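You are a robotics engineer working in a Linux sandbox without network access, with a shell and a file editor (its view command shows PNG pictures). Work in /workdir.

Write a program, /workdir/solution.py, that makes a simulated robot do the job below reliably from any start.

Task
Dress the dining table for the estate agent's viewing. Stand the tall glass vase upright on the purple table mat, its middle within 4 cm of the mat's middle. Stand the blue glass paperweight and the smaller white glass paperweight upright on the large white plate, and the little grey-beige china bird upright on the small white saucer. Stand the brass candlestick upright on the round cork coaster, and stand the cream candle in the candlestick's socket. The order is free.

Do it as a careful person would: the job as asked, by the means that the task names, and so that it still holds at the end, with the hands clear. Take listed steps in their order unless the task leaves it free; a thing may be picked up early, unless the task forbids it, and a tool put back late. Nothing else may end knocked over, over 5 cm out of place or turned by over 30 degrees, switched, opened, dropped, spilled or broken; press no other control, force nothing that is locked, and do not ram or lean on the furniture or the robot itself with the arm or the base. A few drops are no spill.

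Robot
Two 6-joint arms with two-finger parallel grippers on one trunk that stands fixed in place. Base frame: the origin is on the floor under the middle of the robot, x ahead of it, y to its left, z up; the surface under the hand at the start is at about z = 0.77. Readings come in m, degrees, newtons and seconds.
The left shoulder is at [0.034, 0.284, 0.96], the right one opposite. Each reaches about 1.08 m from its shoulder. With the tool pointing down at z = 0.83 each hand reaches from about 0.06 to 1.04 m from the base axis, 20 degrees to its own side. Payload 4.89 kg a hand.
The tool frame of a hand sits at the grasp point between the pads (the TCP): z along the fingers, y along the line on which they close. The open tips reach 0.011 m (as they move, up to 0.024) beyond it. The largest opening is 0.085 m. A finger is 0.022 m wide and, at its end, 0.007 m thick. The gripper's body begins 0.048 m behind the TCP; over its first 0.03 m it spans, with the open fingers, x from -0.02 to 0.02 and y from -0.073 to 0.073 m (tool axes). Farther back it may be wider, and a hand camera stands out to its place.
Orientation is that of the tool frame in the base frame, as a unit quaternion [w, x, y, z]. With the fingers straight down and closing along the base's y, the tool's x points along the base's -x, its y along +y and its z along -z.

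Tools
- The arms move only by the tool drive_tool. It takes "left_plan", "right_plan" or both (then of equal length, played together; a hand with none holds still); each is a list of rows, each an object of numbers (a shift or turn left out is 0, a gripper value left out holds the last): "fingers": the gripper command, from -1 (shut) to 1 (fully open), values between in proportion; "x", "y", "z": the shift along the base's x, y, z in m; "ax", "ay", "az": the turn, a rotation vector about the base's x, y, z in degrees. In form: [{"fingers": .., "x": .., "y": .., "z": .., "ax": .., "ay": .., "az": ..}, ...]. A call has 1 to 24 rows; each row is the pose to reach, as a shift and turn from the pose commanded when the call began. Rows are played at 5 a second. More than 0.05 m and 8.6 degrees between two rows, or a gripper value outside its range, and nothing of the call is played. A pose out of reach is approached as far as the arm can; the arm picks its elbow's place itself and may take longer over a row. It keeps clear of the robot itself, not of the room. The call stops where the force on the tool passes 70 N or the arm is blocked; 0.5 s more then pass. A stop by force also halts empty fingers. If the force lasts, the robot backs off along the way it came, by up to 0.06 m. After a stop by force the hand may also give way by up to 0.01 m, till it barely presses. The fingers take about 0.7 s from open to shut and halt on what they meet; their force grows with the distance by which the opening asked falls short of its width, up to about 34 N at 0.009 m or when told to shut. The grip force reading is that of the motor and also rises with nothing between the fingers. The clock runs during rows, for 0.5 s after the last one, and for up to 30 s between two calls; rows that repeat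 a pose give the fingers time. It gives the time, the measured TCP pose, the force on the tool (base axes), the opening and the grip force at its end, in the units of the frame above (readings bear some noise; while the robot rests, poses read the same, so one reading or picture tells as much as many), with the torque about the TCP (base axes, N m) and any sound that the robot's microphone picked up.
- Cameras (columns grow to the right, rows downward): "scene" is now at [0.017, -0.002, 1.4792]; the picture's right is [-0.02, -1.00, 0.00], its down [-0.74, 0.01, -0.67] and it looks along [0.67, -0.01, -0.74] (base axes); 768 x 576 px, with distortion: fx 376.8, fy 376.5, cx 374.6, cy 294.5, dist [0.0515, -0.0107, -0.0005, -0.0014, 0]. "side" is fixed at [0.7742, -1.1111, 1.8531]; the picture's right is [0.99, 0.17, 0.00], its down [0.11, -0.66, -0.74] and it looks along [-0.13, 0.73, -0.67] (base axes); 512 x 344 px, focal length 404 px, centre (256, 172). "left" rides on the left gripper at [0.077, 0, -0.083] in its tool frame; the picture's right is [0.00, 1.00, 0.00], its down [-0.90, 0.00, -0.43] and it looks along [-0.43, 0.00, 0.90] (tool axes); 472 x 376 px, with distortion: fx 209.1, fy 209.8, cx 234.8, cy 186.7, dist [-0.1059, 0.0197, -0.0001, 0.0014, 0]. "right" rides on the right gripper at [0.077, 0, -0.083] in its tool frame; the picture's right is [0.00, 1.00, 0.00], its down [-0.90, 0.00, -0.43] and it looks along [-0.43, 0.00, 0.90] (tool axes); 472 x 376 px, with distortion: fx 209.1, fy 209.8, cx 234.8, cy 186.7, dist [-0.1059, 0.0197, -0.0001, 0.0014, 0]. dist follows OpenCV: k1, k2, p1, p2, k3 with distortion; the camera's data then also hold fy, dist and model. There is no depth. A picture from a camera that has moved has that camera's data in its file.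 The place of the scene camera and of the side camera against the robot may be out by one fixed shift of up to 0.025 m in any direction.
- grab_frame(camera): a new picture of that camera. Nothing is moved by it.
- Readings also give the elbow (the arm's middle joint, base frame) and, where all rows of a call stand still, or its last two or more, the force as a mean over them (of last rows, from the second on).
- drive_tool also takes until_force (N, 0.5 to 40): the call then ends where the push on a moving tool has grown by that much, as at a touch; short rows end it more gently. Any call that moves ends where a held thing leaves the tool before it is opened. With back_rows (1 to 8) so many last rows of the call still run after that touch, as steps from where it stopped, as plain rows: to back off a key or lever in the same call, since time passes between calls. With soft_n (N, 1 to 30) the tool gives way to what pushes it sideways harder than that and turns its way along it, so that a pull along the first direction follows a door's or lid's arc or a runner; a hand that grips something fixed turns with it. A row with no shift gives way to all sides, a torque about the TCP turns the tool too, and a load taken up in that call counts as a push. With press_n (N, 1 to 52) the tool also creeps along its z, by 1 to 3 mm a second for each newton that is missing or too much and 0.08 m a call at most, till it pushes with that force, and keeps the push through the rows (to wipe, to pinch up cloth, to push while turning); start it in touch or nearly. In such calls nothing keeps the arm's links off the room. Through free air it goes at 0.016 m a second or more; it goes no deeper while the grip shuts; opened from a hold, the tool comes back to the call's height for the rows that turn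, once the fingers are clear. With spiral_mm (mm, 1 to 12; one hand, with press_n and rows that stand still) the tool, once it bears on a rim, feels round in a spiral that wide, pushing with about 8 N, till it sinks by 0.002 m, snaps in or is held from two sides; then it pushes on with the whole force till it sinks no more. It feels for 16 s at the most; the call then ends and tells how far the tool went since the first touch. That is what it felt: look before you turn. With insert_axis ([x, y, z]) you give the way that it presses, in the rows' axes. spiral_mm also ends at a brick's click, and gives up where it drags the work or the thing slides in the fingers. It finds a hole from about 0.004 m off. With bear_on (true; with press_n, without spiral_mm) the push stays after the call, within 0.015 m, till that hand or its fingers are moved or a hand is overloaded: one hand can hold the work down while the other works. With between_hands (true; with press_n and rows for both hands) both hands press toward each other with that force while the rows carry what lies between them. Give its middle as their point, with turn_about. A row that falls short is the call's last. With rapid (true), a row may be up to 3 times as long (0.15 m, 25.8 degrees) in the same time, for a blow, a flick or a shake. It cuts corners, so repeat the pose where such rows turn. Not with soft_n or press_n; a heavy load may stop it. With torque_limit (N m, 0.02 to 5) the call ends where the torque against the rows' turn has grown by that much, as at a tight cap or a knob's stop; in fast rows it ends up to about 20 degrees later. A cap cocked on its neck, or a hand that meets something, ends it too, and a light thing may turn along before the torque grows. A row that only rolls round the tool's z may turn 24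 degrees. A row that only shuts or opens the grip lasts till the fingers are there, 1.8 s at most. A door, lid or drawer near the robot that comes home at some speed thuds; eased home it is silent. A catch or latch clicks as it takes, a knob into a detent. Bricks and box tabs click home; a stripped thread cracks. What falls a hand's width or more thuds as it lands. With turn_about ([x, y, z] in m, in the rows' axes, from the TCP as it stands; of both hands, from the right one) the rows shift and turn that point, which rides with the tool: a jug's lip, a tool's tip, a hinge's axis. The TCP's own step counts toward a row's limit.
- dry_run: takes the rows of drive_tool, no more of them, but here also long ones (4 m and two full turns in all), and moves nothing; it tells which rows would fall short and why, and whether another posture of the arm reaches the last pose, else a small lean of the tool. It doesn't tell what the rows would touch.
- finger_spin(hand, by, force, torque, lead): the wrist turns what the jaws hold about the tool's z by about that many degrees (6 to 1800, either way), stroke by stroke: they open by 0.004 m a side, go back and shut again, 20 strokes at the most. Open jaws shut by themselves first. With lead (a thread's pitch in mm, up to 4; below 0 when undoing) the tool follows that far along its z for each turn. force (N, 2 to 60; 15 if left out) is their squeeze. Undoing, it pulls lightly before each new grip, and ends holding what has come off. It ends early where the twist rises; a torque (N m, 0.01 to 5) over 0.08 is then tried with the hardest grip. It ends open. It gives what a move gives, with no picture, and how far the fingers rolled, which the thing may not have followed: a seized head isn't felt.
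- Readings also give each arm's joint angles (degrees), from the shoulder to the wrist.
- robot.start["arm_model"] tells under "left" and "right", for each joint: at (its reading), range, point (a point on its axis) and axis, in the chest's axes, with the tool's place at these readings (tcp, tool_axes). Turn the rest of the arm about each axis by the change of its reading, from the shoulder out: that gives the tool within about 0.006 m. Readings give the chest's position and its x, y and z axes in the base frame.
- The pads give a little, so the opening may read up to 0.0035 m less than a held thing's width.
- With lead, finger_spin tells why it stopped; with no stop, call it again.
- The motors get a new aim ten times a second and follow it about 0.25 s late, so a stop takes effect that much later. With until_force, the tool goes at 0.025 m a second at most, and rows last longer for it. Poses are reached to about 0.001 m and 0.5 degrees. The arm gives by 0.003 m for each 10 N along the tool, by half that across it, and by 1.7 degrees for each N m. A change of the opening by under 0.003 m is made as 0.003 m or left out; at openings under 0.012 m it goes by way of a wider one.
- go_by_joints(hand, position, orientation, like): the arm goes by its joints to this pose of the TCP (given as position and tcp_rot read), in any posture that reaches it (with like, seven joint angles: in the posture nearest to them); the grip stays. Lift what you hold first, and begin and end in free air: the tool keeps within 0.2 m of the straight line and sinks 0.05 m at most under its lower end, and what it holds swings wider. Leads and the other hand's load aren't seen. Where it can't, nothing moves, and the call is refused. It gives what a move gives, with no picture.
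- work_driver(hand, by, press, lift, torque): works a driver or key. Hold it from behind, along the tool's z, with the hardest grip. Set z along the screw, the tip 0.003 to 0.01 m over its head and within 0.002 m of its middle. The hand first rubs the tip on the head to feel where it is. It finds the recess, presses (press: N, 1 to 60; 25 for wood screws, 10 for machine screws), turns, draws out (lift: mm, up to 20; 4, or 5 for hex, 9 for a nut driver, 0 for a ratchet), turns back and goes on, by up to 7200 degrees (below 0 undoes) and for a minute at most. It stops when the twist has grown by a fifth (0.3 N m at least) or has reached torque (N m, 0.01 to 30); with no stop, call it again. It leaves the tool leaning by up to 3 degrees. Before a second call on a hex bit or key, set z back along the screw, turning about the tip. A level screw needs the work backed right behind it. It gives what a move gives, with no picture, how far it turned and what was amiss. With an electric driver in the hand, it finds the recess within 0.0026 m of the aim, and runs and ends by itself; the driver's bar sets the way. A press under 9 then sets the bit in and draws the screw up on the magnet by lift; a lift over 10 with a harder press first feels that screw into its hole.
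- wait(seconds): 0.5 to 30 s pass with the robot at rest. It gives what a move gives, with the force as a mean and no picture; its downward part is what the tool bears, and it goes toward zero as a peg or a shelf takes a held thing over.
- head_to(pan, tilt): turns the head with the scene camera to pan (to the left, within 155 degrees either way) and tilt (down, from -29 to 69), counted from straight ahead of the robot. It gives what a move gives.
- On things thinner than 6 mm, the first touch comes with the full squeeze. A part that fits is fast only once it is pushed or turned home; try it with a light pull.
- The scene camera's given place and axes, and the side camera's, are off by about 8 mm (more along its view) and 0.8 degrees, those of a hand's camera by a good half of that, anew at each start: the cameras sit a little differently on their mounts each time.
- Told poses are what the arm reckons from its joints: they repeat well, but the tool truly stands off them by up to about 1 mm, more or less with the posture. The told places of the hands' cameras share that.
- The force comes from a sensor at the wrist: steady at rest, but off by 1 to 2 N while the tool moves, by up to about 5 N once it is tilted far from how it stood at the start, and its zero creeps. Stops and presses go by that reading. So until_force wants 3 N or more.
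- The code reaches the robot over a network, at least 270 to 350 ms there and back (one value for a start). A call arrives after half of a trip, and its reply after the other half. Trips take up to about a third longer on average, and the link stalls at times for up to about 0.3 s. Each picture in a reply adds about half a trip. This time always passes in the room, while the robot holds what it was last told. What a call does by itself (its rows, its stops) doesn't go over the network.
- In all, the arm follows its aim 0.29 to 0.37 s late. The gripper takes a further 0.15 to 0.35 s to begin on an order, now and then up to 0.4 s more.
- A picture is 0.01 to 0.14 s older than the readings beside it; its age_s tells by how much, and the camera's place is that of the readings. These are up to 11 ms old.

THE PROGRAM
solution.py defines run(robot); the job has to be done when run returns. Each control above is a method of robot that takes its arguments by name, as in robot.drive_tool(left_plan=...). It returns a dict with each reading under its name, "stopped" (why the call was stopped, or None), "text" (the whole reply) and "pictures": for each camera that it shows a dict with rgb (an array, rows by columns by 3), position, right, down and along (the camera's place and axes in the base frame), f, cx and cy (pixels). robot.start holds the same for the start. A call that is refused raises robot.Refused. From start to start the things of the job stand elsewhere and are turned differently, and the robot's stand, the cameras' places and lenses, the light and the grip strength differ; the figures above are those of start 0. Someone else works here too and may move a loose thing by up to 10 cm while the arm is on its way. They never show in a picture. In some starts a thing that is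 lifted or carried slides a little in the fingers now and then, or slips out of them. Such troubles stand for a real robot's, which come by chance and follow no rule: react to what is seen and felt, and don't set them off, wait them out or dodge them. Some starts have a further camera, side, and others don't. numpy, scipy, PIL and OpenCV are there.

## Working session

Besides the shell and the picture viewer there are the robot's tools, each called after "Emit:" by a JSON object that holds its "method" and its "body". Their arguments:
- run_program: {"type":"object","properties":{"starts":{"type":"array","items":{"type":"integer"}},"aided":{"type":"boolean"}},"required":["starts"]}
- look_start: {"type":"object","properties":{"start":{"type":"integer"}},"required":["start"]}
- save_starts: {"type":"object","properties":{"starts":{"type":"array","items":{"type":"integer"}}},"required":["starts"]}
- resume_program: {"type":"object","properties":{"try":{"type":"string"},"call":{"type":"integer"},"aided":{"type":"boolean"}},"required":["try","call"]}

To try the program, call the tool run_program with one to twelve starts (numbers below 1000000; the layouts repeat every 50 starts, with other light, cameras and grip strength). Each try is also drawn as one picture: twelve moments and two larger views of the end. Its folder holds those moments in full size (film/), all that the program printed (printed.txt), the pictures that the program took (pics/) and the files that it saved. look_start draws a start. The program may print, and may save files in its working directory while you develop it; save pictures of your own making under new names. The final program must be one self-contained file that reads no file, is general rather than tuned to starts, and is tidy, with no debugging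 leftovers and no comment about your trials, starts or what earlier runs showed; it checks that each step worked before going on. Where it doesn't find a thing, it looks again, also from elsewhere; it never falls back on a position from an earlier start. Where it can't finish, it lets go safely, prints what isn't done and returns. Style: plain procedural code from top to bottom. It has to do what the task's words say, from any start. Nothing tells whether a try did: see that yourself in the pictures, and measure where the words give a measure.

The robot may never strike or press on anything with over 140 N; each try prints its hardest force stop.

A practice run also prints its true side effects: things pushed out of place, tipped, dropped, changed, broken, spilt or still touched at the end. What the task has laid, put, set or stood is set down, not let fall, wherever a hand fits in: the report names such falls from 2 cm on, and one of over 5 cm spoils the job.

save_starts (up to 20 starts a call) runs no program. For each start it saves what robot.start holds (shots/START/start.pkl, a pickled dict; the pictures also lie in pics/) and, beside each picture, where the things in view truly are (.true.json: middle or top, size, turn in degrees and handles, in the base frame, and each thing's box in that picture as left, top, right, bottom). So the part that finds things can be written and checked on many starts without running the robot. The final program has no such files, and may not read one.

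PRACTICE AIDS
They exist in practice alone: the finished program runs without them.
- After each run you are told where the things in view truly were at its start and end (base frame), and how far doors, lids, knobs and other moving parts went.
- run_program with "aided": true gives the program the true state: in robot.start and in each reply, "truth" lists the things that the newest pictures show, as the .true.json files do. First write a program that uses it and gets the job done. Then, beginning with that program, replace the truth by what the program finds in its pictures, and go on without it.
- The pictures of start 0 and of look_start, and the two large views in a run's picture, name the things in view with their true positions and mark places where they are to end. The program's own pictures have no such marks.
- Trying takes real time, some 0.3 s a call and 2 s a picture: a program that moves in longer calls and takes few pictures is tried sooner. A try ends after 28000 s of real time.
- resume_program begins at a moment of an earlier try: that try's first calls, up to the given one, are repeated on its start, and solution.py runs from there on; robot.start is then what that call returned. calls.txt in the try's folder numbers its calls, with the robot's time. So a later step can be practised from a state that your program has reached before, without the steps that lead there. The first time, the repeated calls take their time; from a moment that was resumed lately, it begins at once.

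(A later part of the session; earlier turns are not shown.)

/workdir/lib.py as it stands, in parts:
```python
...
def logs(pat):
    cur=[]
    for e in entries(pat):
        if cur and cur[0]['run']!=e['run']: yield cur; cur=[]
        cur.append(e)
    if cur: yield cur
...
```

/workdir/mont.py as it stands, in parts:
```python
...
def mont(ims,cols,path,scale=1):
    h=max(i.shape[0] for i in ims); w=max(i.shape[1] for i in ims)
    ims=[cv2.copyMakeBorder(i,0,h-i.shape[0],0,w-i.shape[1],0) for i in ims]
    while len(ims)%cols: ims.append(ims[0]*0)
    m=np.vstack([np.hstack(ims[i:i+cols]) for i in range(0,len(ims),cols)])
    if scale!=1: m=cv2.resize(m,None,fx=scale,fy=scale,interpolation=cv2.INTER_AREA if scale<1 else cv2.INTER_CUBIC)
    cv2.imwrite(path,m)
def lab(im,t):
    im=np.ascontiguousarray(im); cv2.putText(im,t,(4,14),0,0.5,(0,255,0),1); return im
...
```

```bash
cd /workdir && cat src/t_truth.py src/t_job.py lib.py data.py mont.py
```

```text
# ---- aided stand-in for vision
import pickle, time
LOG=[]
def trace(*a):
    with open('trace.txt','a') as f: print(*a,file=f)
NAMES={'vase':'vase','mat':'mat','plate':'plate','bird':'bird','saucer':'saucer','candlestick':'stick','coaster':'coaster','candle':'candle','shaker':'salt'}
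def truth_of(r):
    T={}
    for t in r.get('truth',[]):
        n=t['name']
        n=('blue' if t['size'][0]>0.07 else 'white') if n=='glass paperweight' else NAMES.get(n.split()[-1])
        if n: T[n]=t
    return T
def picture(cam,tag=''):
    r=state['robot'].grab_frame(camera=cam)
    state['now']['truth']=r.get('truth',[])
    LOG.append(dict(tag=tag,cam=cam,pic=r['pictures'][cam],truth=truth_of(r),now={k:v for k,v in state['now'].items() if k not in('pictures','text','truth','arm_model')}))
    return r['pictures'][cam]
def locate(name):
    t=truth_of(state['now']).get(name)
    if t is None: return state['things'].get(name)
    c=np.array(t['centre'])
    old=state['things'].get(name)
    th=dict(foot=at_height(c,t['foot_top_z'][0]),yaw=t['yaw'])
    if name=='candle' and t['tilt']>45:
        ax=heading(t['yaw']-90); th=dict(foot=at_height(c-0.097*ax,TABLE+CANDLE_RADIUS),axis=ax,lying=True)
    state['things'][name]=th
    return th
_command=command
_last={}; _fresh={}; _count=[0]
def command(name,**a):
    r=_command(name,**a)
    if r['stopped'] and 'as much as was asked' not in r['stopped']: print('STOP',r['time_s'],r['stopped'][:100])
    n=state['now']; hs=[h for h in SIDE if h+'_plan' in a]
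    ch=[]
    for k,t in truth_of(r).items():
        if k in _last and (np.linalg.norm(np.array(t['centre'])-_last[k]['centre'])>0.0015 or t['tilt']!=_last[k]['tilt']): ch.append(f"{k}{t['centre']} y{t['yaw']:.0f} t{t['tilt']} f{t['foot_top_z'][0]}")
        if k in _last and np.linalg.norm(np.array(t['centre'])-_last[k]['centre'])>0.008 and min(state['now'][h+'_gripper_force'] for h in SIDE)<3 and max(state['now'][h+'_gripper_force'] for h in SIDE)<3 and _fresh.get(k)==_count[0]-1: print('JUMP',n['time_s'],k,_last[k]['centre'],t['centre'],t['tilt'])
        _last[k]=t; _fresh[k]=_count[0]
    _count[0]+=1
    trace(f"{n['time_s']:.1f}",name[:5],*[f"{h[0]}{len(a[h+'_plan'])} {np.round(pose(h)[0],4).tolist()} F{n[h+'_contact_force']} w{opening(h)}" for h in hs],(r['stopped'] or '')[11:75],*ch,[l[:100] for l in r['text'].split('\n') if not l.startswith(('left','right','chest','head','time','stopped'))] or '')
    return r


GRIP={'blue':dict(hand='right',height=0.035,open=0.085,width=0.076,ball=[(0,0.035,0.038)]),
      'white':dict(hand='right',height=0.026,open=0.08,width=0.06,ball=[(0,0.028,0.03)]),
      'bird':dict(hand='left',height=0.037,open=0.06,width=0.032,ball=[(0,0.026,0.028),(0.022,0.035,0.018),(-0.025,0.03,0.016)]),
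      'stick':dict(hand='left',height=0.134,open=0.06,width=0.027,ball=[(0,0.045,0.047),(0,0.1,0.022)])}

def load_spheres(name,thing,p,rot):
    f=heading(thing.get('yaw',0))
    return [(*(rot.T@(thing['foot']+a*f+z*UP-p)),r) for a,z,r in GRIP[name]['ball']]

def plan_grasp(name,goal,target):
    g=GRIP[name]; hand=g['hand']; th=state['things'][name]
    p=th['foot']+g['height']*UP; q=goal+g['height']*UP
    if name=='bird':
        off=0.004*heading(th['yaw']); p=p+off
        cands=[(th['yaw']+k+d,t,abs(d)) for k in(0,180) for d in(-10,0,10) for t in(-30,-20,-10,0,10,20,30)]
    else: cands=[(y,t,0) for y in range(-90,91,10) for t in(0,10,20,30,40)]
    turns=np.arange(-180,180,10); T=np.array([turn(UP,a) for a in turns]); best=(np.inf,None)
    for yaw,tilt,skew in cands:
        rot=aim(yaw,tilt)
        ps=np.array([p-b*rot[:,2] for b in(0,0.03,0.06,0.09)]+[p+0.06*UP])
        sl,ro,fr=clearance(hand,ps,np.repeat(rot[None],5,0),g['open'],skip=(name,))
        if sl.min()<0 or fr.min()<0.002: continue
        rots=T@rot
        s2,r2,f2=np.inf,0,np.inf
        for qq in (np.repeat(q[None],len(T),0),np.repeat((q+0.05*UP)[None],len(T),0),q-0.08*rots[:,:,2]):
            a,r2,c=clearance(hand,qq,rots,g['open'],skip=(name,target)); s2=np.minimum(s2,a); f2=np.minimum(f2,c)
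        cost=abs(tilt)/20+skew/10+np.abs(turns)/120+abs(ro[0])/120+np.abs(r2)/120+np.maximum(0,0.025-fr.min())*200+np.maximum(0,0.025-f2)*200+np.maximum(0,8-np.minimum(s2,sl.min()))/4
        cost[(s2<0)|(f2<0.002)]=np.inf
        k=np.argmin(cost)
        if cost[k]<best[0]: best=(cost[k],(p,rot,rots[k]),(yaw,tilt,turns[k],fr.min(),f2[k]))
    if best[1] is None: raise Trouble('no grasp for '+name)
    trace('plan',name,np.round(best[0],2),np.round(best[2],3))
    return best[1]

def goal_of(name):
    target={'blue':'plate','white':'plate','bird':'saucer','stick':'coaster'}[name]
    c=at_height(state['things'][target]['foot'],SEAT)
    u=unit(at_height(c-arm_base('right'),0))
    return c+{'blue':0.04,'white':-0.045}.get(name,0)*u,target

def stand(name):
    g=GRIP[name]; hand=g['hand']
    trace('=====',name)
    for _ in range(4):
        p,rot,rot_to=plan_grasp(name,*goal_of(name))
        was=state['things'][name]['foot']
        travel(hand,p-0.09*rot[:,2],rot,width=g['open'])
        picture(hand,'pick '+name)
        if flat(locate(name)['foot']-was)>0.004: print('MOVED far',name); continue
        go(hand,p-0.045*rot[:,2],rot,step=0.015)
        picture(hand,'near '+name)
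        if flat(locate(name)['foot']-was)>0.004: print('MOVED near',name); go(hand,p-0.09*rot[:,2]); continue
        go(hand,p,rot,step=0.005,until_force=4)
        picture(hand,'at '+name)
        if flat(locate(name)['foot']-was)>0.004: print('MOVED at',name); go(hand,p-0.09*rot[:,2]); continue
        break
    set_jaws([hand],0)
    th=locate(name); state['load'][hand]=load_spheres(name,th,*pose(hand))
    del state['things'][name]
    shift([hand],0.04*UP,0.01)
    picture(hand,'lifted '+name)
    goal,target=goal_of(name)
    q=goal+g['height']*UP
    travel(hand,q+0.04*UP,rot_to,margin=0.015,step=0.025)
    picture(hand,'over '+name)
    locate(target); goal,target=goal_of(name)
    if flat(goal-q)>0.003:
        print('MOVED',target); q=goal+g['height']*UP; travel(hand,q+0.04*UP,rot_to,margin=0.015,step=0.025)
    if opening(hand)<0.005: print('LOST',name)
    if not go(hand,q+0.008*UP,rot_to,step=0.005,until_force=4):
        shift([hand],-0.016*UP,0.0015,until_force=3)
    set_jaws([hand],g['open']); state['load'][hand]=()
    go(hand,pose(hand)[0]-0.08*rot_to[:,2],step=0.02)
    picture(hand,'placed '+name); locate(name)

def vase_pinch(foot,tilt,rise=0.0):
    return {h:(foot+0.0565*heading(82*s)+(VASE_HEIGHT-0.009+rise)*UP,aim(-14*s,tilt)) for h,s in SIDE.items()}

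def move_vase():
    trace('===== vase')
    mat=at_height(state['things']['mat']['foot'],SEAT)
    for tilt,short in((43,0),(46,0),(46,0.01),(49,0.01),(52,0.01),(52,0.02),(56,0.025)):
        goal=mat-[short,0,0]
        if all(posture(h,p[None],r[None])[0][0]>0 for h,(p,r) in vase_pinch(goal,tilt,0.015).items()): break
    trace('tilt',tilt,short)
    v=state['things']['vase']['foot']
    go_both({h:(at_height(v,1.21)+0.14*heading(180-45*s),aim(-35*s,25)) for h,s in SIDE.items()})
    picture('left','vase far');picture('right','vase far')
    v=locate('vase')['foot']
    go_both(vase_pinch(v,tilt,0.06),width=0.03)
    picture('left','vase near');picture('right','vase near')
    v2=locate('vase')['foot']
    if flat(v2-v)>0.003: print('MOVED vase'); v=v2; go_both(vase_pinch(v,tilt,0.06))
    go_both(vase_pinch(v,tilt),step=0.005,until_force=5)
    set_jaws(SIDE,0)
    shift(SIDE,0.028*UP,0.004)
    picture('scene','vase lifted')
    shift(SIDE,at_height(goal-v,0),0.012)
    picture('scene','vase over')
    shift(SIDE,-0.035*UP,0.002,until_force=9)
    set_jaws(SIDE,0.03)
    shift(SIDE,np.array([-0.03,0,0.05]),0.015)
    go_both({h:(np.array([0.66,0.2*s,1.2]),aim(-25*s,30)) for h,s in SIDE.items()},width=0.085)
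    picture('left','vase placed')
    locate('vase')

def candle():
    trace('===== candle'); hand='left'; L=0.085; th=45
    for _ in range(4):
        c=state['things']['candle']; best=None
        p=at_height(c['foot']+L*c['axis'],TABLE+0.0265)
        for d in (0,2,-2,4,-4,6,-6,8,-8):
            rot=aim(bearing(c['axis'])+d,-th)
            p=at_height(c['foot']+(L+0.009)*c['axis'],TABLE+0.0268)
            ps=np.array([p-b*rot[:,2] for b in(0,0.04,0.08)]+[p+0.08*UP])
            sl,ro,fr=clearance(hand,ps,np.repeat(rot[None],4,0),0.04,skip=('candle',))
            if sl.min()>0: break
        trace('candle plan',d,sl,ro,fr)
        travel(hand,p+0.08*UP,rot,width=0.04)
        picture(hand,'pick candle')
        if flat(locate('candle')['foot']-c['foot'])<0.004: break
        print('MOVED candle')
    go(hand,p+0.03*UP,rot,step=0.015)
    go(hand,p,rot,step=0.004,until_force=4)
    picture(hand,'at candle')
    set_jaws([hand],0)
    p0,r0=pose(hand)
    c=locate('candle'); ax=unit(at_height(c['axis']-r0[:,1]*(c['axis']@r0[:,1]),0))
    foot=r0.T@(c['foot']-p0); foot[1]=0; axis=r0.T@ax
    trace('in hand',foot,axis)
    state['load'][hand]=[(*(foot+s*axis),0.012) for s in np.linspace(0.01,0.19,8)]
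    del state['things']['candle']
    shift([hand],0.04*UP,0.01)
    picture(hand,'lifted candle')
    top=state['things']['stick']['foot']+STICK_HEIGHT*UP
    rot=aim(-35,90-th)
    fix=Rotation.align_vectors([UP],[rot@axis])[0].as_matrix(); rot=fix@rot
    travel(hand,top+0.02*UP-rot@foot,rot,margin=0.015,step=0.025)
    picture(hand,'over stick')
    top=locate('stick')['foot']+STICK_HEIGHT*UP
    go(hand,top+0.008*UP-rot@foot,rot,step=0.005)
    picture('left','near stick')
    depth=lambda:(top-pose(hand)[0]-pose(hand)[1]@foot)[2]
    st=shift([hand],-0.04*UP,0.002,until_force=4)
    print('DEPTH',round(depth(),4))
    picture('left','touch stick')
    if depth()<0.01:
        r=command('drive_tool',left_plan=[{}]*4,press_n=8,spiral_mm=4,insert_axis=[0,0,-1])
        print('SPIRAL',round(depth(),4))
        picture('left','spiral stick')
    if depth()>0.012:
        set_jaws([hand],0.026)
        picture('left','loose stick')
        set_jaws([hand],0.05); state['load'][hand]=()
        go(hand,pose(hand)[0]-0.08*rot[:,2],step=0.02)
        picture('left','placed candle');locate('candle')
        park('right');park('left')

def run(robot):
    state.update(robot=robot,now=dict(robot.start),things={},load={})
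    t0=time.time()
    try:
        go_both({h:park_pose(h) for h in SIDE})
        command('head_to',pan=0,tilt=45)
        picture('left','park');picture('right','park')
        picture('scene','survey')
        for n in BULK: locate(n)
        go_both({h:(np.array([0.66,0.36*s,1.15]),aim(0,25)) for h,s in SIDE.items()})
        picture('left','overview');picture('right','overview')
        move_vase()
        park('left')
        stand('blue');stand('white');park('right')
        picture('scene','mid')
        stand('bird');stand('stick')
        candle()
        picture('scene','end')
        print('real',round(time.time()-t0),'robot',state['now']['time_s'])
    except Trouble as e: print('TROUBLE',e)
    finally: pickle.dump(LOG,open('log.pkl','wb'))
import numpy as np,cv2,time
exec(''.join(open('/workdir/src/'+f).read() for f in('a_head.py','b_arm.py','c_vision.py')),globals())
from data import *
from mont import mont,lab
def reset(): state.update(things={},load={},mounts={},wood={})
def setup(e): state['now']=e['now']
def logs(pat):
    cur=[]
    for e in entries(pat):
        if cur and cur[0]['run']!=e['run']: yield cur; cur=[]
        cur.append(e)
    if cur: yield cur
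def draw(im,view,parts,col=(0,255,0),k=1):
    pts,_=outline(view,parts,200)
    for q in project(view,pts): cv2.circle(im,tuple(((q+.5)*k).astype(int)),0 if k<2 else 1,col,-1)
reset()

def calib(L):
    reset()
    for h in SIDE:
        es=[e for e in L if e['cam']==h and e['tag'] in('park','overview','lookout')][:2]
        setup(es[-1]); calibrate_hand(h,[e['pic'] for e in es])
def shape_of(n,t):
    c=np.array(t['centre']); foot=at_height(c,t['foot_top_z'][0])
    if n=='candle':
        parts=[(p-[0,0,.097])@turn([0,1,0],90).T+[0,0,CANDLE_RADIUS] for p in SHAPES[n]]
        return parts,at_height(c,TABLE),t['yaw']-90
    if n=='bird': foot=foot+.009*heading(t['yaw'])
    return SHAPES[n],foot,{'bird':t['yaw'],'mat':t['yaw']+90}.get(n,0)

NAMES={'vase':'vase','mat':'mat','plate':'plate','bird':'bird','saucer':'saucer','candlestick':'stick','coaster':'coaster','candle':'candle','shaker':'salt'}
def named(ts):
    T={}
    for t in ts:
        n=t['name']; n=('blue' if t['size'][0]>0.07 else 'white') if n=='glass paperweight' else NAMES.get(n.split()[-1])
        if n: T[n]=t
    return T
def shots(cam,rng=range(60)):
    import json
    for s in rng:
        S=pickle.load(open(f'shots/{s}/start.pkl','rb'))
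        pic=S['pictures'][cam]
        for k in('position','right','down','along','dist'):
            if k in pic: pic[k]=np.array(pic[k],float)
        yield dict(id=f'shot{s}',cam=cam,pic=pic,now=S,tag='start',truth=named(json.load(open(f'shots/{s}/pics/000_{cam}.true.json'))['things']))
import pickle,glob,numpy as np
def runs(pat='runs/01[12]*'):
    return sorted(glob.glob(pat),key=lambda s:(s[:8],int(s.split('start')[1])))
def entries(pat='runs/01[12]*',want=lambda e:True):
    for d in runs(pat):
        try: L=pickle.load(open(d+'/log.pkl','rb'))
        except FileNotFoundError: continue
        for i,e in enumerate(L):
            e['id']=f"{d[5:8]}s{d.split('start')[1]}#{i}"; e['run']=d
            for k in('position','right','down','along','dist'): e['pic'][k]=np.array(e['pic'][k],float)
            if want(e): yield e
import sys,pickle,cv2,numpy as np,glob
def mont(ims,cols,path,scale=1):
    h=max(i.shape[0] for i in ims); w=max(i.shape[1] for i in ims)
    ims=[cv2.copyMakeBorder(i,0,h-i.shape[0],0,w-i.shape[1],0) for i in ims]
    while len(ims)%cols: ims.append(ims[0]*0)
    m=np.vstack([np.hstack(ims[i:i+cols]) for i in range(0,len(ims),cols)])
    if scale!=1: m=cv2.resize(m,None,fx=scale,fy=scale,interpolation=cv2.INTER_AREA if scale<1 else cv2.INTER_CUBIC)
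    cv2.imwrite(path,m)
def lab(im,t):
    im=np.ascontiguousarray(im); cv2.putText(im,t,(4,14),0,0.5,(0,255,0),1); return im
if __name__=='__main__':
    L=pickle.load(open(glob.glob(f'runs/{sys.argv[1]}*/log.pkl')[0],'rb'))
    keys=sys.argv[3:]
    ims=[lab(e['pic']['rgb'][:,:,::-1].copy(),f"{i} {e['cam']} {e['tag']}") for i,e in enumerate(L) if any(k==str(i) or (not k.isdigit() and k in e['cam']+' '+e['tag']) for k in keys)]
    mont(ims,int(sys.argv[2]),'viz/a.png')
```

```bash
cd /workdir && cat t4.py t5.py; cat shots/0/pics/000_scene.true.json | head -c 3500; ls runs; python3 mont.py 012_start7 4 survey overview "vase far" "vase near" "pick blue" "near blue" "at blue" "over blue" "placed blue"
```

```text
from lib import *
import itertools,sys
res=[]
E=itertools.chain(entries(want=lambda e:e['tag']=='survey'),shots('scene',range(19,60)))
for j,e in enumerate(E):
    if j%2!=int(sys.argv[1]): continue
    reset(); setup(e); v=develop('scene',e['pic']); T=e['truth']
    G=table_grid((.3,.7),(-.4,.4),.005); uv=project(v,G); wood=(read(v['share']['wood'],uv)*read(v['seen'],uv)).sum(1)/(read(v['seen'],uv).sum(1)+1)
    edge=G[np.argmax(wood>.5),0,0]
    for n in LOOKS:
        if n not in T: continue
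        parts,foot,yaw=shape_of(n,T[n])
        step=.003 if n=='vase' else .008
        yaws={'bird':np.arange(0,360,30),'candle':np.arange(0,360,6),'mat':np.arange(-45,45,5)}.get(n,(0,))
        G=table_grid((edge+.02,1.15),(-.75,.75) if n!='vase' else (-.4,.4),step).reshape(-1,3)
        if n=='vase': G=G[::1]
        t=time.time(); F=[]
        for part in np.array_split(G,len(G)//30000+1): F+=search(v,parts,LOOKS[n],part,step,yaws,keep=6 if n in('bird','white','salt') else 4)
        t=time.time()-t
        hid=v['seen'][silhouette(v,placed(parts,foot,yaw))>0].mean()
        for f in F:
            who=min(T,key=lambda m:flat(np.array(T[m]['centre'])-f['place'])); d=flat(np.array(T[who]['centre'])-f['place'])
            right=flat(f['place']-foot)<.05
            res.append((e['id'],n,n if right else who if d<.05 else 'none',f['score'],hid,t,v['colour'][f['inside']].mean(0) if f['inside'].any() else np.zeros(3),f['place']-foot,(f['yaw']-yaw+180)%360-180))
pickle.dump(res,open(f'res{sys.argv[1]}.pkl','wb'))
from lib import *
ims=[]
for L in logs('runs/012_start1[0345]'):
    calib(L)
    for e in L:
        for n,sup in(('white','plate'),('bird','saucer')):
            if e['tag'] in('placed '+n,'end') and n in e['truth']:
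                setup(e); v=develop(e['cam'],e['pic']); c=np.array(e['truth'][n]['centre']); uv=project(v,c); r=int((0.075 if e['cam']!='scene' else .1)/pixel_size(v,c))
                crop=lambda im:cv2.resize(cv2.getRectSubPix(im,(2*r,2*r),tuple(map(float,uv))),(150,150),interpolation=cv2.INTER_CUBIC)
                m=(silhouette(v,shape_of(sup,e['truth'][sup])[0] and placed(*shape_of(sup,e['truth'][sup])))>0)&(v['share']['pale']>.5)
                ref=np.median(v['colour'][m],0); D=cv2.GaussianBlur(v['colour']-ref,(0,0),1)
                g=lambda x:cv2.cvtColor(np.clip(128+x*128,0,255).astype(np.uint8),cv2.COLOR_GRAY2BGR)
                ims.append(np.vstack([crop(e['pic']['rgb'][:,:,::-1].copy()),crop(g(D[...,0]/.25)),crop(g(D[...,1]/.08)),crop(g(D[...,2]/.7))]))
mont(ims[:12],12,'viz/a.png')
{"time_s": 0.0, "things": [{"name": "tall glass vase", "centre": [0.697, -0.06, 0.939], "size": [0.122, 0.122, 0.338], "yaw": -88.0, "tilt": 0, "foot_top_z": [0.77, 1.108], "box": [358, 140, 422, 296]}, {"name": "table mat", "centre": [0.94, 0.01, 0.773], "size": [0.29, 0.215, 0.006], "yaw": -90.0, "tilt": 0, "foot_top_z": [0.77, 0.776], "box": [308, 200, 362, 246]}, {"name": "glass paperweight", "centre": [0.6, -0.533, 0.805], "size": [0.076, 0.076, 0.071], "yaw": 105.0, "tilt": 0, "foot_top_z": [0.77, 0.841], "box": [573, 279, 611, 312]}, {"name": "dinner plate", "centre": [0.83, -0.29, 0.782], "size": [0.27, 0.266, 0.025], "yaw": -90.0, "tilt": 0, "foot_top_z": [0.77, 0.795], "box": [419, 208, 518, 271]}, {"name": "glass paperweight", "centre": [0.587, -0.238, 0.793], "size": [0.06, 0.06, 0.046], "yaw": -16.0, "tilt": 0, "foot_top_z": [0.77, 0.816], "box": [452, 294, 477, 318]}, {"name": "china bird", "centre": [0.556, -0.076, 0.796], "size": [0.078, 0.044, 0.053], "yaw":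 65.0, "tilt": 0, "foot_top_z": [0.77, 0.822], "box": [378, 303, 413, 329]}, {"name": "saucer", "centre": [0.896, 0.332, 0.78], "size": [0.15, 0.148, 0.02], "yaw": 0.0, "tilt": 0, "foot_top_z": [0.77, 0.79], "box": [220, 212, 274, 245]}, {"name": "brass candlestick", "centre": [0.707, 0.404, 0.84], "size": [0.09, 0.09, 0.139], "yaw": 97.0, "tilt": 0, "foot_top_z": [0.77, 0.909], "box": [178, 233, 223, 293]}, {"name": "coaster", "centre": [0.558, 0.172, 0.773], "size": [0.1, 0.1, 0.006], "yaw": 108.0, "tilt": 0, "foot_top_z": [0.77, 0.776], "box": [267, 307, 311, 341]}, {"name": "dinner candle", "centre": [0.573, 0.31, 0.78], "size": [0.021, 0.021, 0.194], "yaw": -90.0, "tilt": 90, "foot_top_z": [0.768, 0.792], "box": [216, 284, 243, 357]}, {"name": "left candlestick's socket", "top": [0.707, 0.404, 0.882], "size": [0.022, 0.022], "yaw": 97.0}]}004_start0
005_start0
006_start1
007_start1
008_start1
009_start2
010_start2
011_start3
011_start4
011_start5
011_start6
012_start10
012_start11
012_start12
012_start13
012_start14
012_start15
012_start16
012_start17
012_start18
012_start7
012_start8
012_start9
```

View /workdir/viz/a.png

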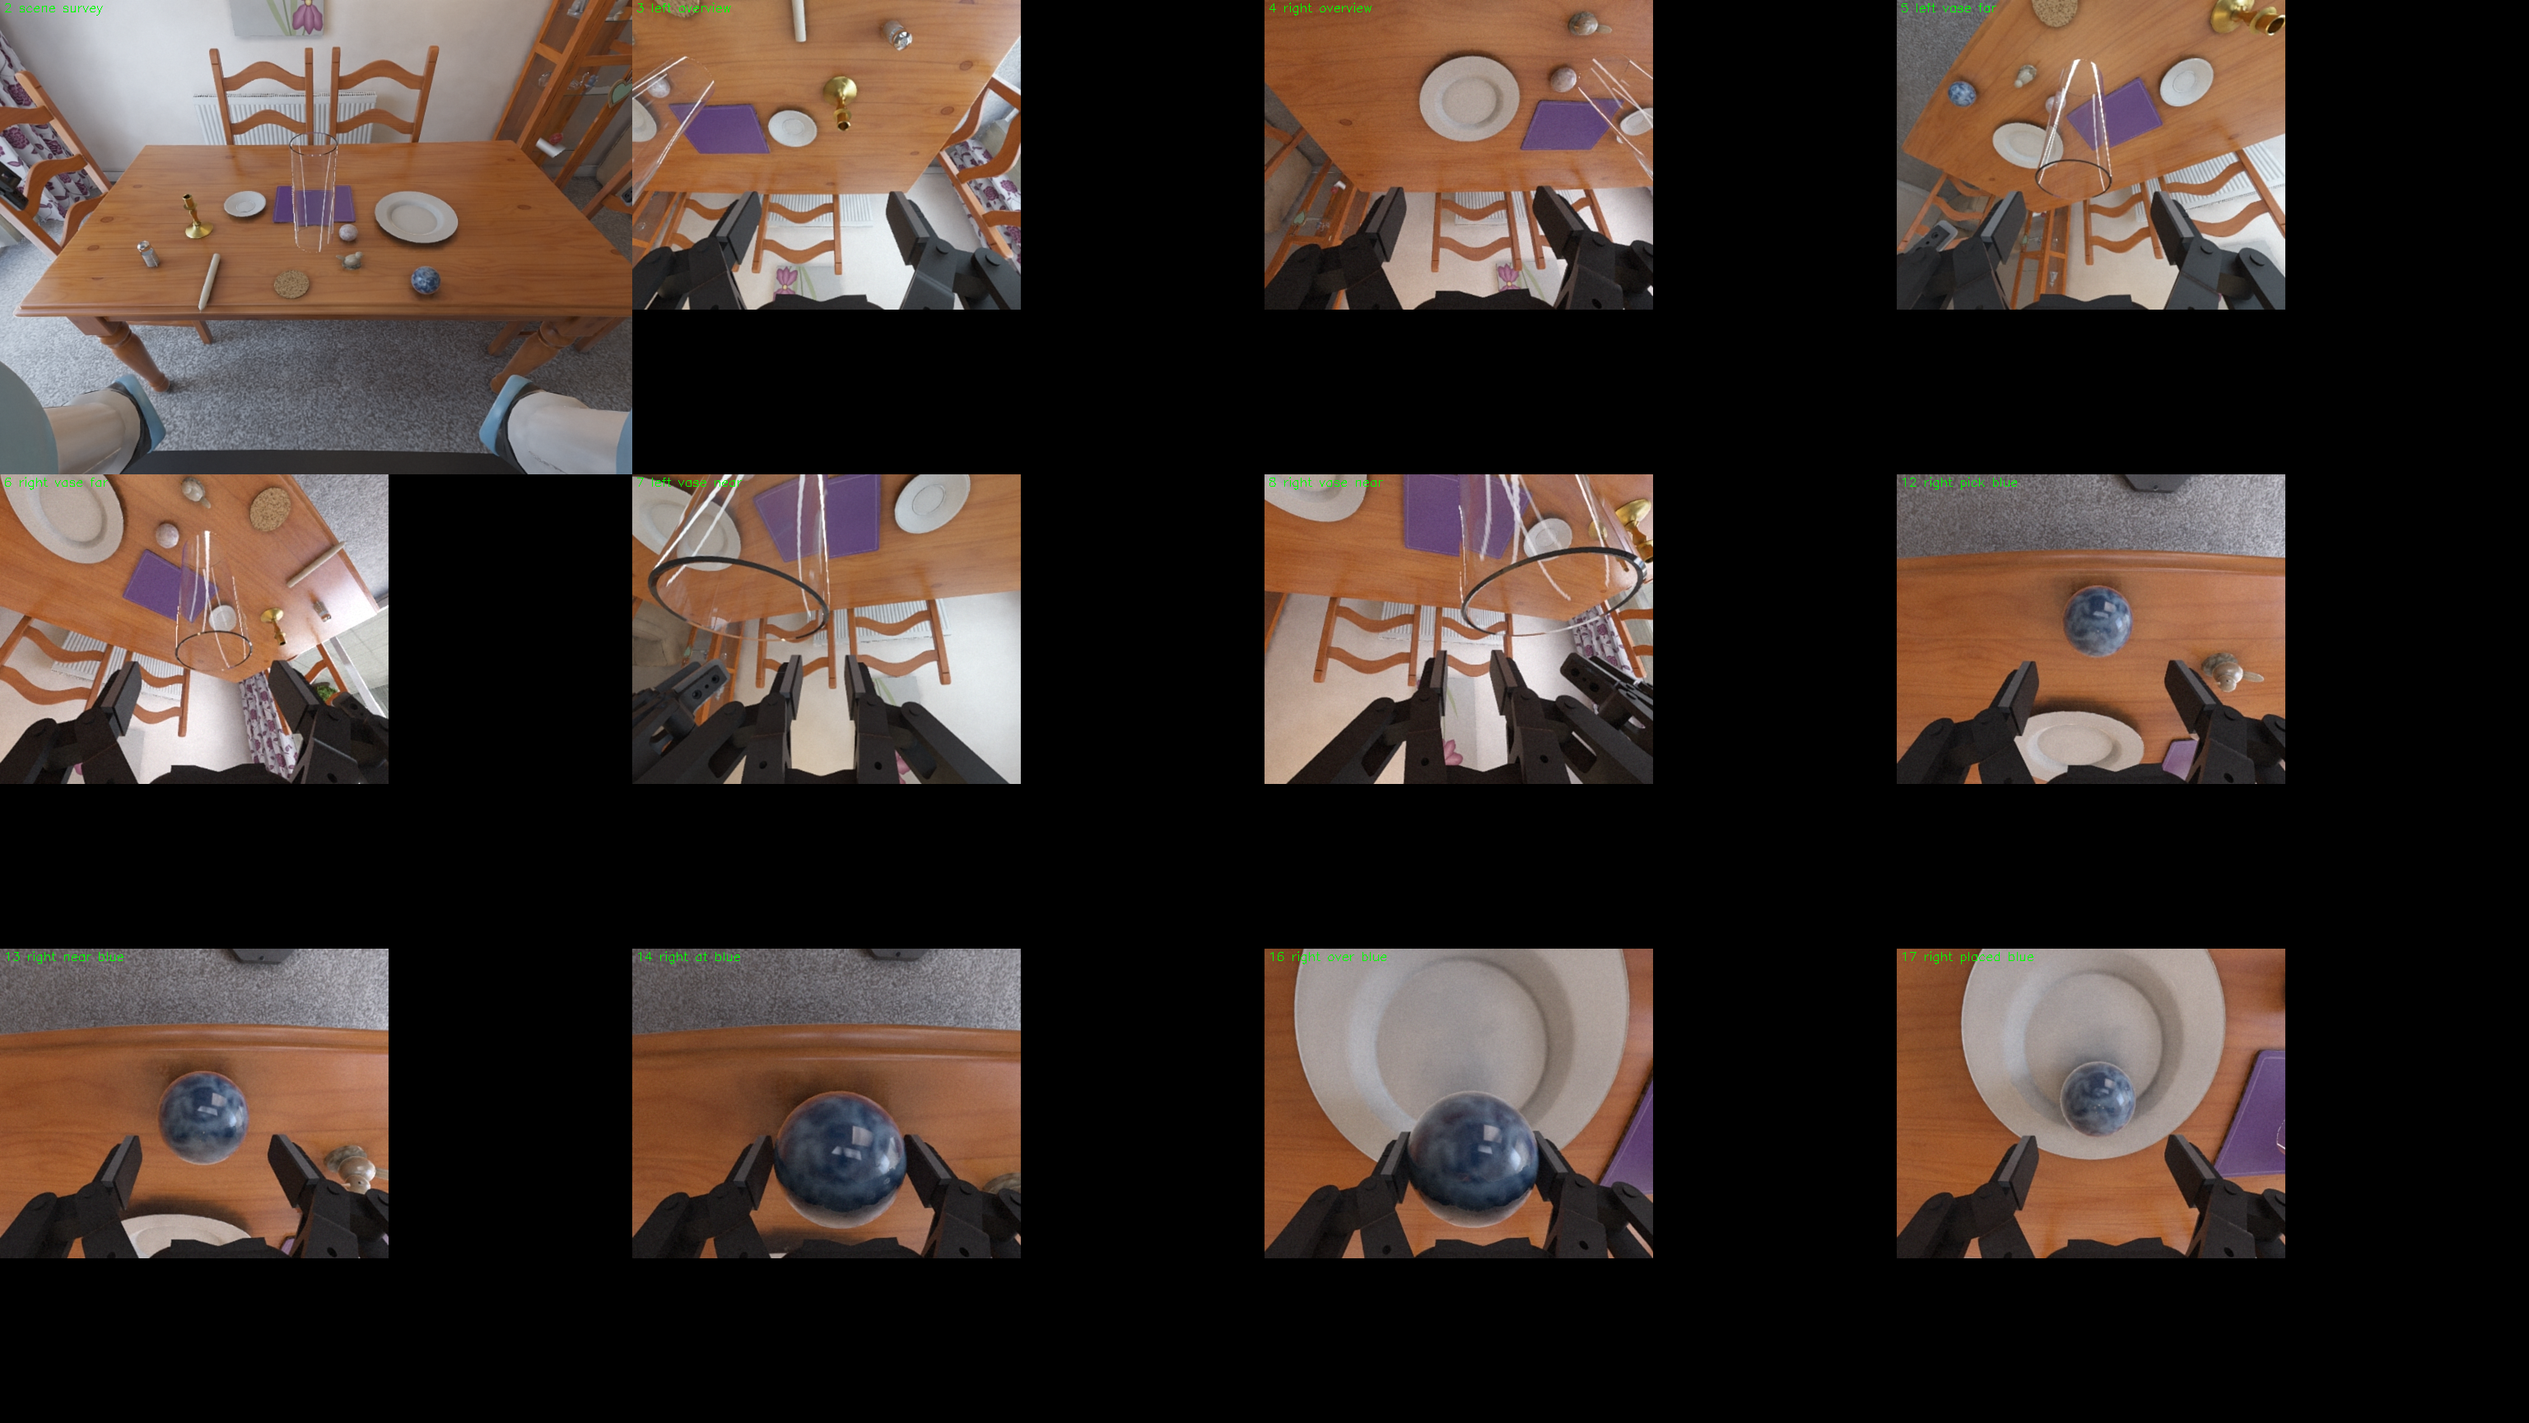

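```bash
cd /workdir && cat > t6.py <<'E'
from lib import *
ims=[]
for L in logs('runs/012_start1[0256]'):
    for e in L:
        if e['tag'] in('at candle','near stick','touch stick','placed candle'):
            im=e['pic']['rgb'][:,:,::-1]
            if e['tag'] in('near stick','touch stick'): im=cv2.resize(im[30:218,118:354],(472,376),interpolation=cv2.INTER_CUBIC)
            ims.append(lab(im.copy(),e['id']+' '+e['tag']))
mont(ims,4,'viz/a.png')
E
python3 t6.py; grep -A14 "===== vase" runs/012_start14/trace.txt | cut -c1-260; grep -A14 "===== vase" runs/012_start8/trace.txt | tail -8| cut -c1-260; grep -A14 "===== vase" runs/012_start9/trace.txt | tail -9| cut -c1-260
```

```text
===== vase
tilt 43 0
13.1 drive l10 [0.5409, 0.018, 1.2101] F[-0.7, 0.4, -0.7] w0.0853 r10 [0.5414, -0.1796, 1.21] F[0.8, -0.4, -0.8] w0.0853  
16.8 drive l4 [0.6478, -0.0256, 1.1587] F[-0.1, -0.2, -0.8] w0.0304 r4 [0.647, -0.1369, 1.159] F[1.0, -0.9, -0.6] w0.0304  
21.1 drive l12 [0.648, -0.0256, 1.1001] F[0.9, -0.8, -0.2] w0.0304 r12 [0.6484, -0.137, 1.099] F[1.0, -1.8, -1.1] w0.0304  
22.9 drive l1 [0.6484, -0.0257, 1.1002] F[2.4, -2.7, 0.8] w0.0096 r1 [0.6486, -0.1362, 1.0994] F[1.4, 2.6, -0.1] w0.0088  
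25.4 drive l7 [0.6484, -0.0251, 1.1266] F[-2.8, -3.9, -2.3] w0.0088 r7 [0.6494, -0.1385, 1.1228] F[4.3, -0.1, -16.2] w0.0091  vase[0.648, -0.1, 0.956] y79 t7 f0.778 
31.4 drive l23 [0.8969, 0.0664, 1.126] F[-4.9, 0.3, -1.4] w0.0065 r23 [0.9007, -0.0467, 1.1221] F[5.4, -2.8, -16.4] w0.0091  vase[0.898, -0.007, 0.955] y80 t7 f0.777 
34.4 drive l18 [0.8968, 0.0654, 1.1213] F[-2.0, -1.2, 1.0] w0.0065 r18 [0.9003, -0.0473, 1.1172] F[3.9, -1.9, -9.9] w0.0091 row 8 (left hand): the force on the tool changed by as much as w vase[0.898, -0.007, 0.95] y80 t7 f0.773 
36.6 drive l1 [0.8972, 0.0658, 1.1213] F[0.1, -1.1, -0.5] w0.0299 r1 [0.8999, -0.0479, 1.1185] F[1.6, -3.8, -1.5] w0.0299  vase[0.9, -0.013, 0.949] y75 t4 f0.774 
38.4 drive l4 [0.8684, 0.0661, 1.1711] F[0.2, -1.8, -1.1] w0.0299 r4 [0.8688, -0.0459, 1.1672] F[1.1, -0.6, -0.9] w0.0296  vase[0.899, -0.027, 0.946] y72 t1 f0.776 
40.8 drive l7 [0.6597, 0.1994, 1.2001] F[-0.7, -0.5, -0.3] w0.0853 r7 [0.66, -0.1998, 1.2] F[1.4, -1.0, -0.7] w0.0853  vase[0.901, -0.027, 0.945] y72 t0 f0.776 
44.5 drive l11 [0.4192, 0.5204, 1.1797] F[0.5, 0.0, -0.1] w0.0853  
===== blue
plan blue 0.26 [-30.      0.     10.      0.07    0.076]
29.1 drive l21 [0.8993, 0.066, 1.1197] F[3.2, 0.9, -17.1] w0.0087 r21 [0.8977, -0.0447, 1.1255] F[-7.2, 0.0, 0.4] w0.0072  vase[0.894, 0.014, 0.958] y-88 t2 f0.786 
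32.6 drive l18 [0.8988, 0.0656, 1.1091] F[2.3, 1.4, -7.5] w0.0084 r18 [0.8975, -0.0447, 1.1149] F[-4.1, 1.0, 2.8] w0.0072 row 11 (right hand): the force on the tool changed by as much as vase[0.894, 0.014, 0.947] y-88 t2 f0.775 
34.8 drive l1 [0.899, 0.0653, 1.1092] F[-1.0, 2.5, -1.6] w0.0304 r1 [0.8976, -0.045, 1.1149] F[-2.0, -1.3, 1.8] w0.0299  vase[0.902, 0.014, 0.945] y-92 t0 f0.776 
36.5 drive l4 [0.8682, 0.0664, 1.1585] F[-0.7, 2.5, -1.4] w0.0299 r4 [0.8686, -0.0455, 1.1648] F[-2.4, -1.0, 1.3] w0.0299  
38.9 drive l7 [0.6602, 0.1995, 1.2002] F[0.2, 1.4, -0.9] w0.0853 r7 [0.6597, -0.2001, 1.1999] F[-1.5, -0.8, 1.1] w0.0853  
42.5 drive l11 [0.4195, 0.5199, 1.18] F[-0.1, -0.1, -0.6] w0.0853  
===== blue
plan blue 0.13 [-10.      0.      0.      0.07    0.076]
24.5 drive l7 [0.7586, 0.065, 1.1223] F[0.7, -3.3, -8.3] w0.0095 r7 [0.7586, -0.0446, 1.1227] F[0.2, 3.0, -9.6] w0.0095  vase[0.751, 0.01, 0.962] y-90 t0 f0.793 
29.4 drive l16 [0.9478, 0.0647, 1.1229] F[0.9, -3.7, -7.5] w0.0092 r16 [0.9477, -0.0446, 1.1232] F[-0.5, 3.6, -9.7] w0.0092  vase[0.94, 0.01, 0.962] y-90 t0 f0.793 
33.5 drive l18 [0.9478, 0.0651, 1.1062] F[1.7, -3.4, -1.7] w0.0088 r18 [0.9476, -0.0446, 1.1065] F[1.4, 2.0, -2.9] w0.0088 row 14 (left hand): the force on the tool changed by as much as  vase[0.941, 0.01, 0.945] y-90 t0 f0.776 
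36.0 drive l1 [0.9477, 0.0657, 1.1075] F[-1.4, 3.3, 1.8] w0.03 r1 [0.9487, -0.0462, 1.107] F[2.2, -4.5, -2.5] w0.0293  
37.9 drive l4 [0.9178, 0.066, 1.1559] F[0.9, 0.4, 0.5] w0.0295 r4 [0.9179, -0.0457, 1.1564] F[0.5, -0.4, -1.9] w0.0295  
40.7 drive l8 [0.6601, 0.2, 1.2002] F[0.6, -0.2, 0.5] w0.0853 r8 [0.6599, -0.1998, 1.2002] F[0.2, -0.5, -1.6] w0.0853  
44.2 drive l10 [0.4204, 0.5201, 1.1797] F[0.2, -0.1, -0.1] w0.0853  
===== blue
plan blue 0.12 [-20.      0.      0.      0.061   0.076]
```

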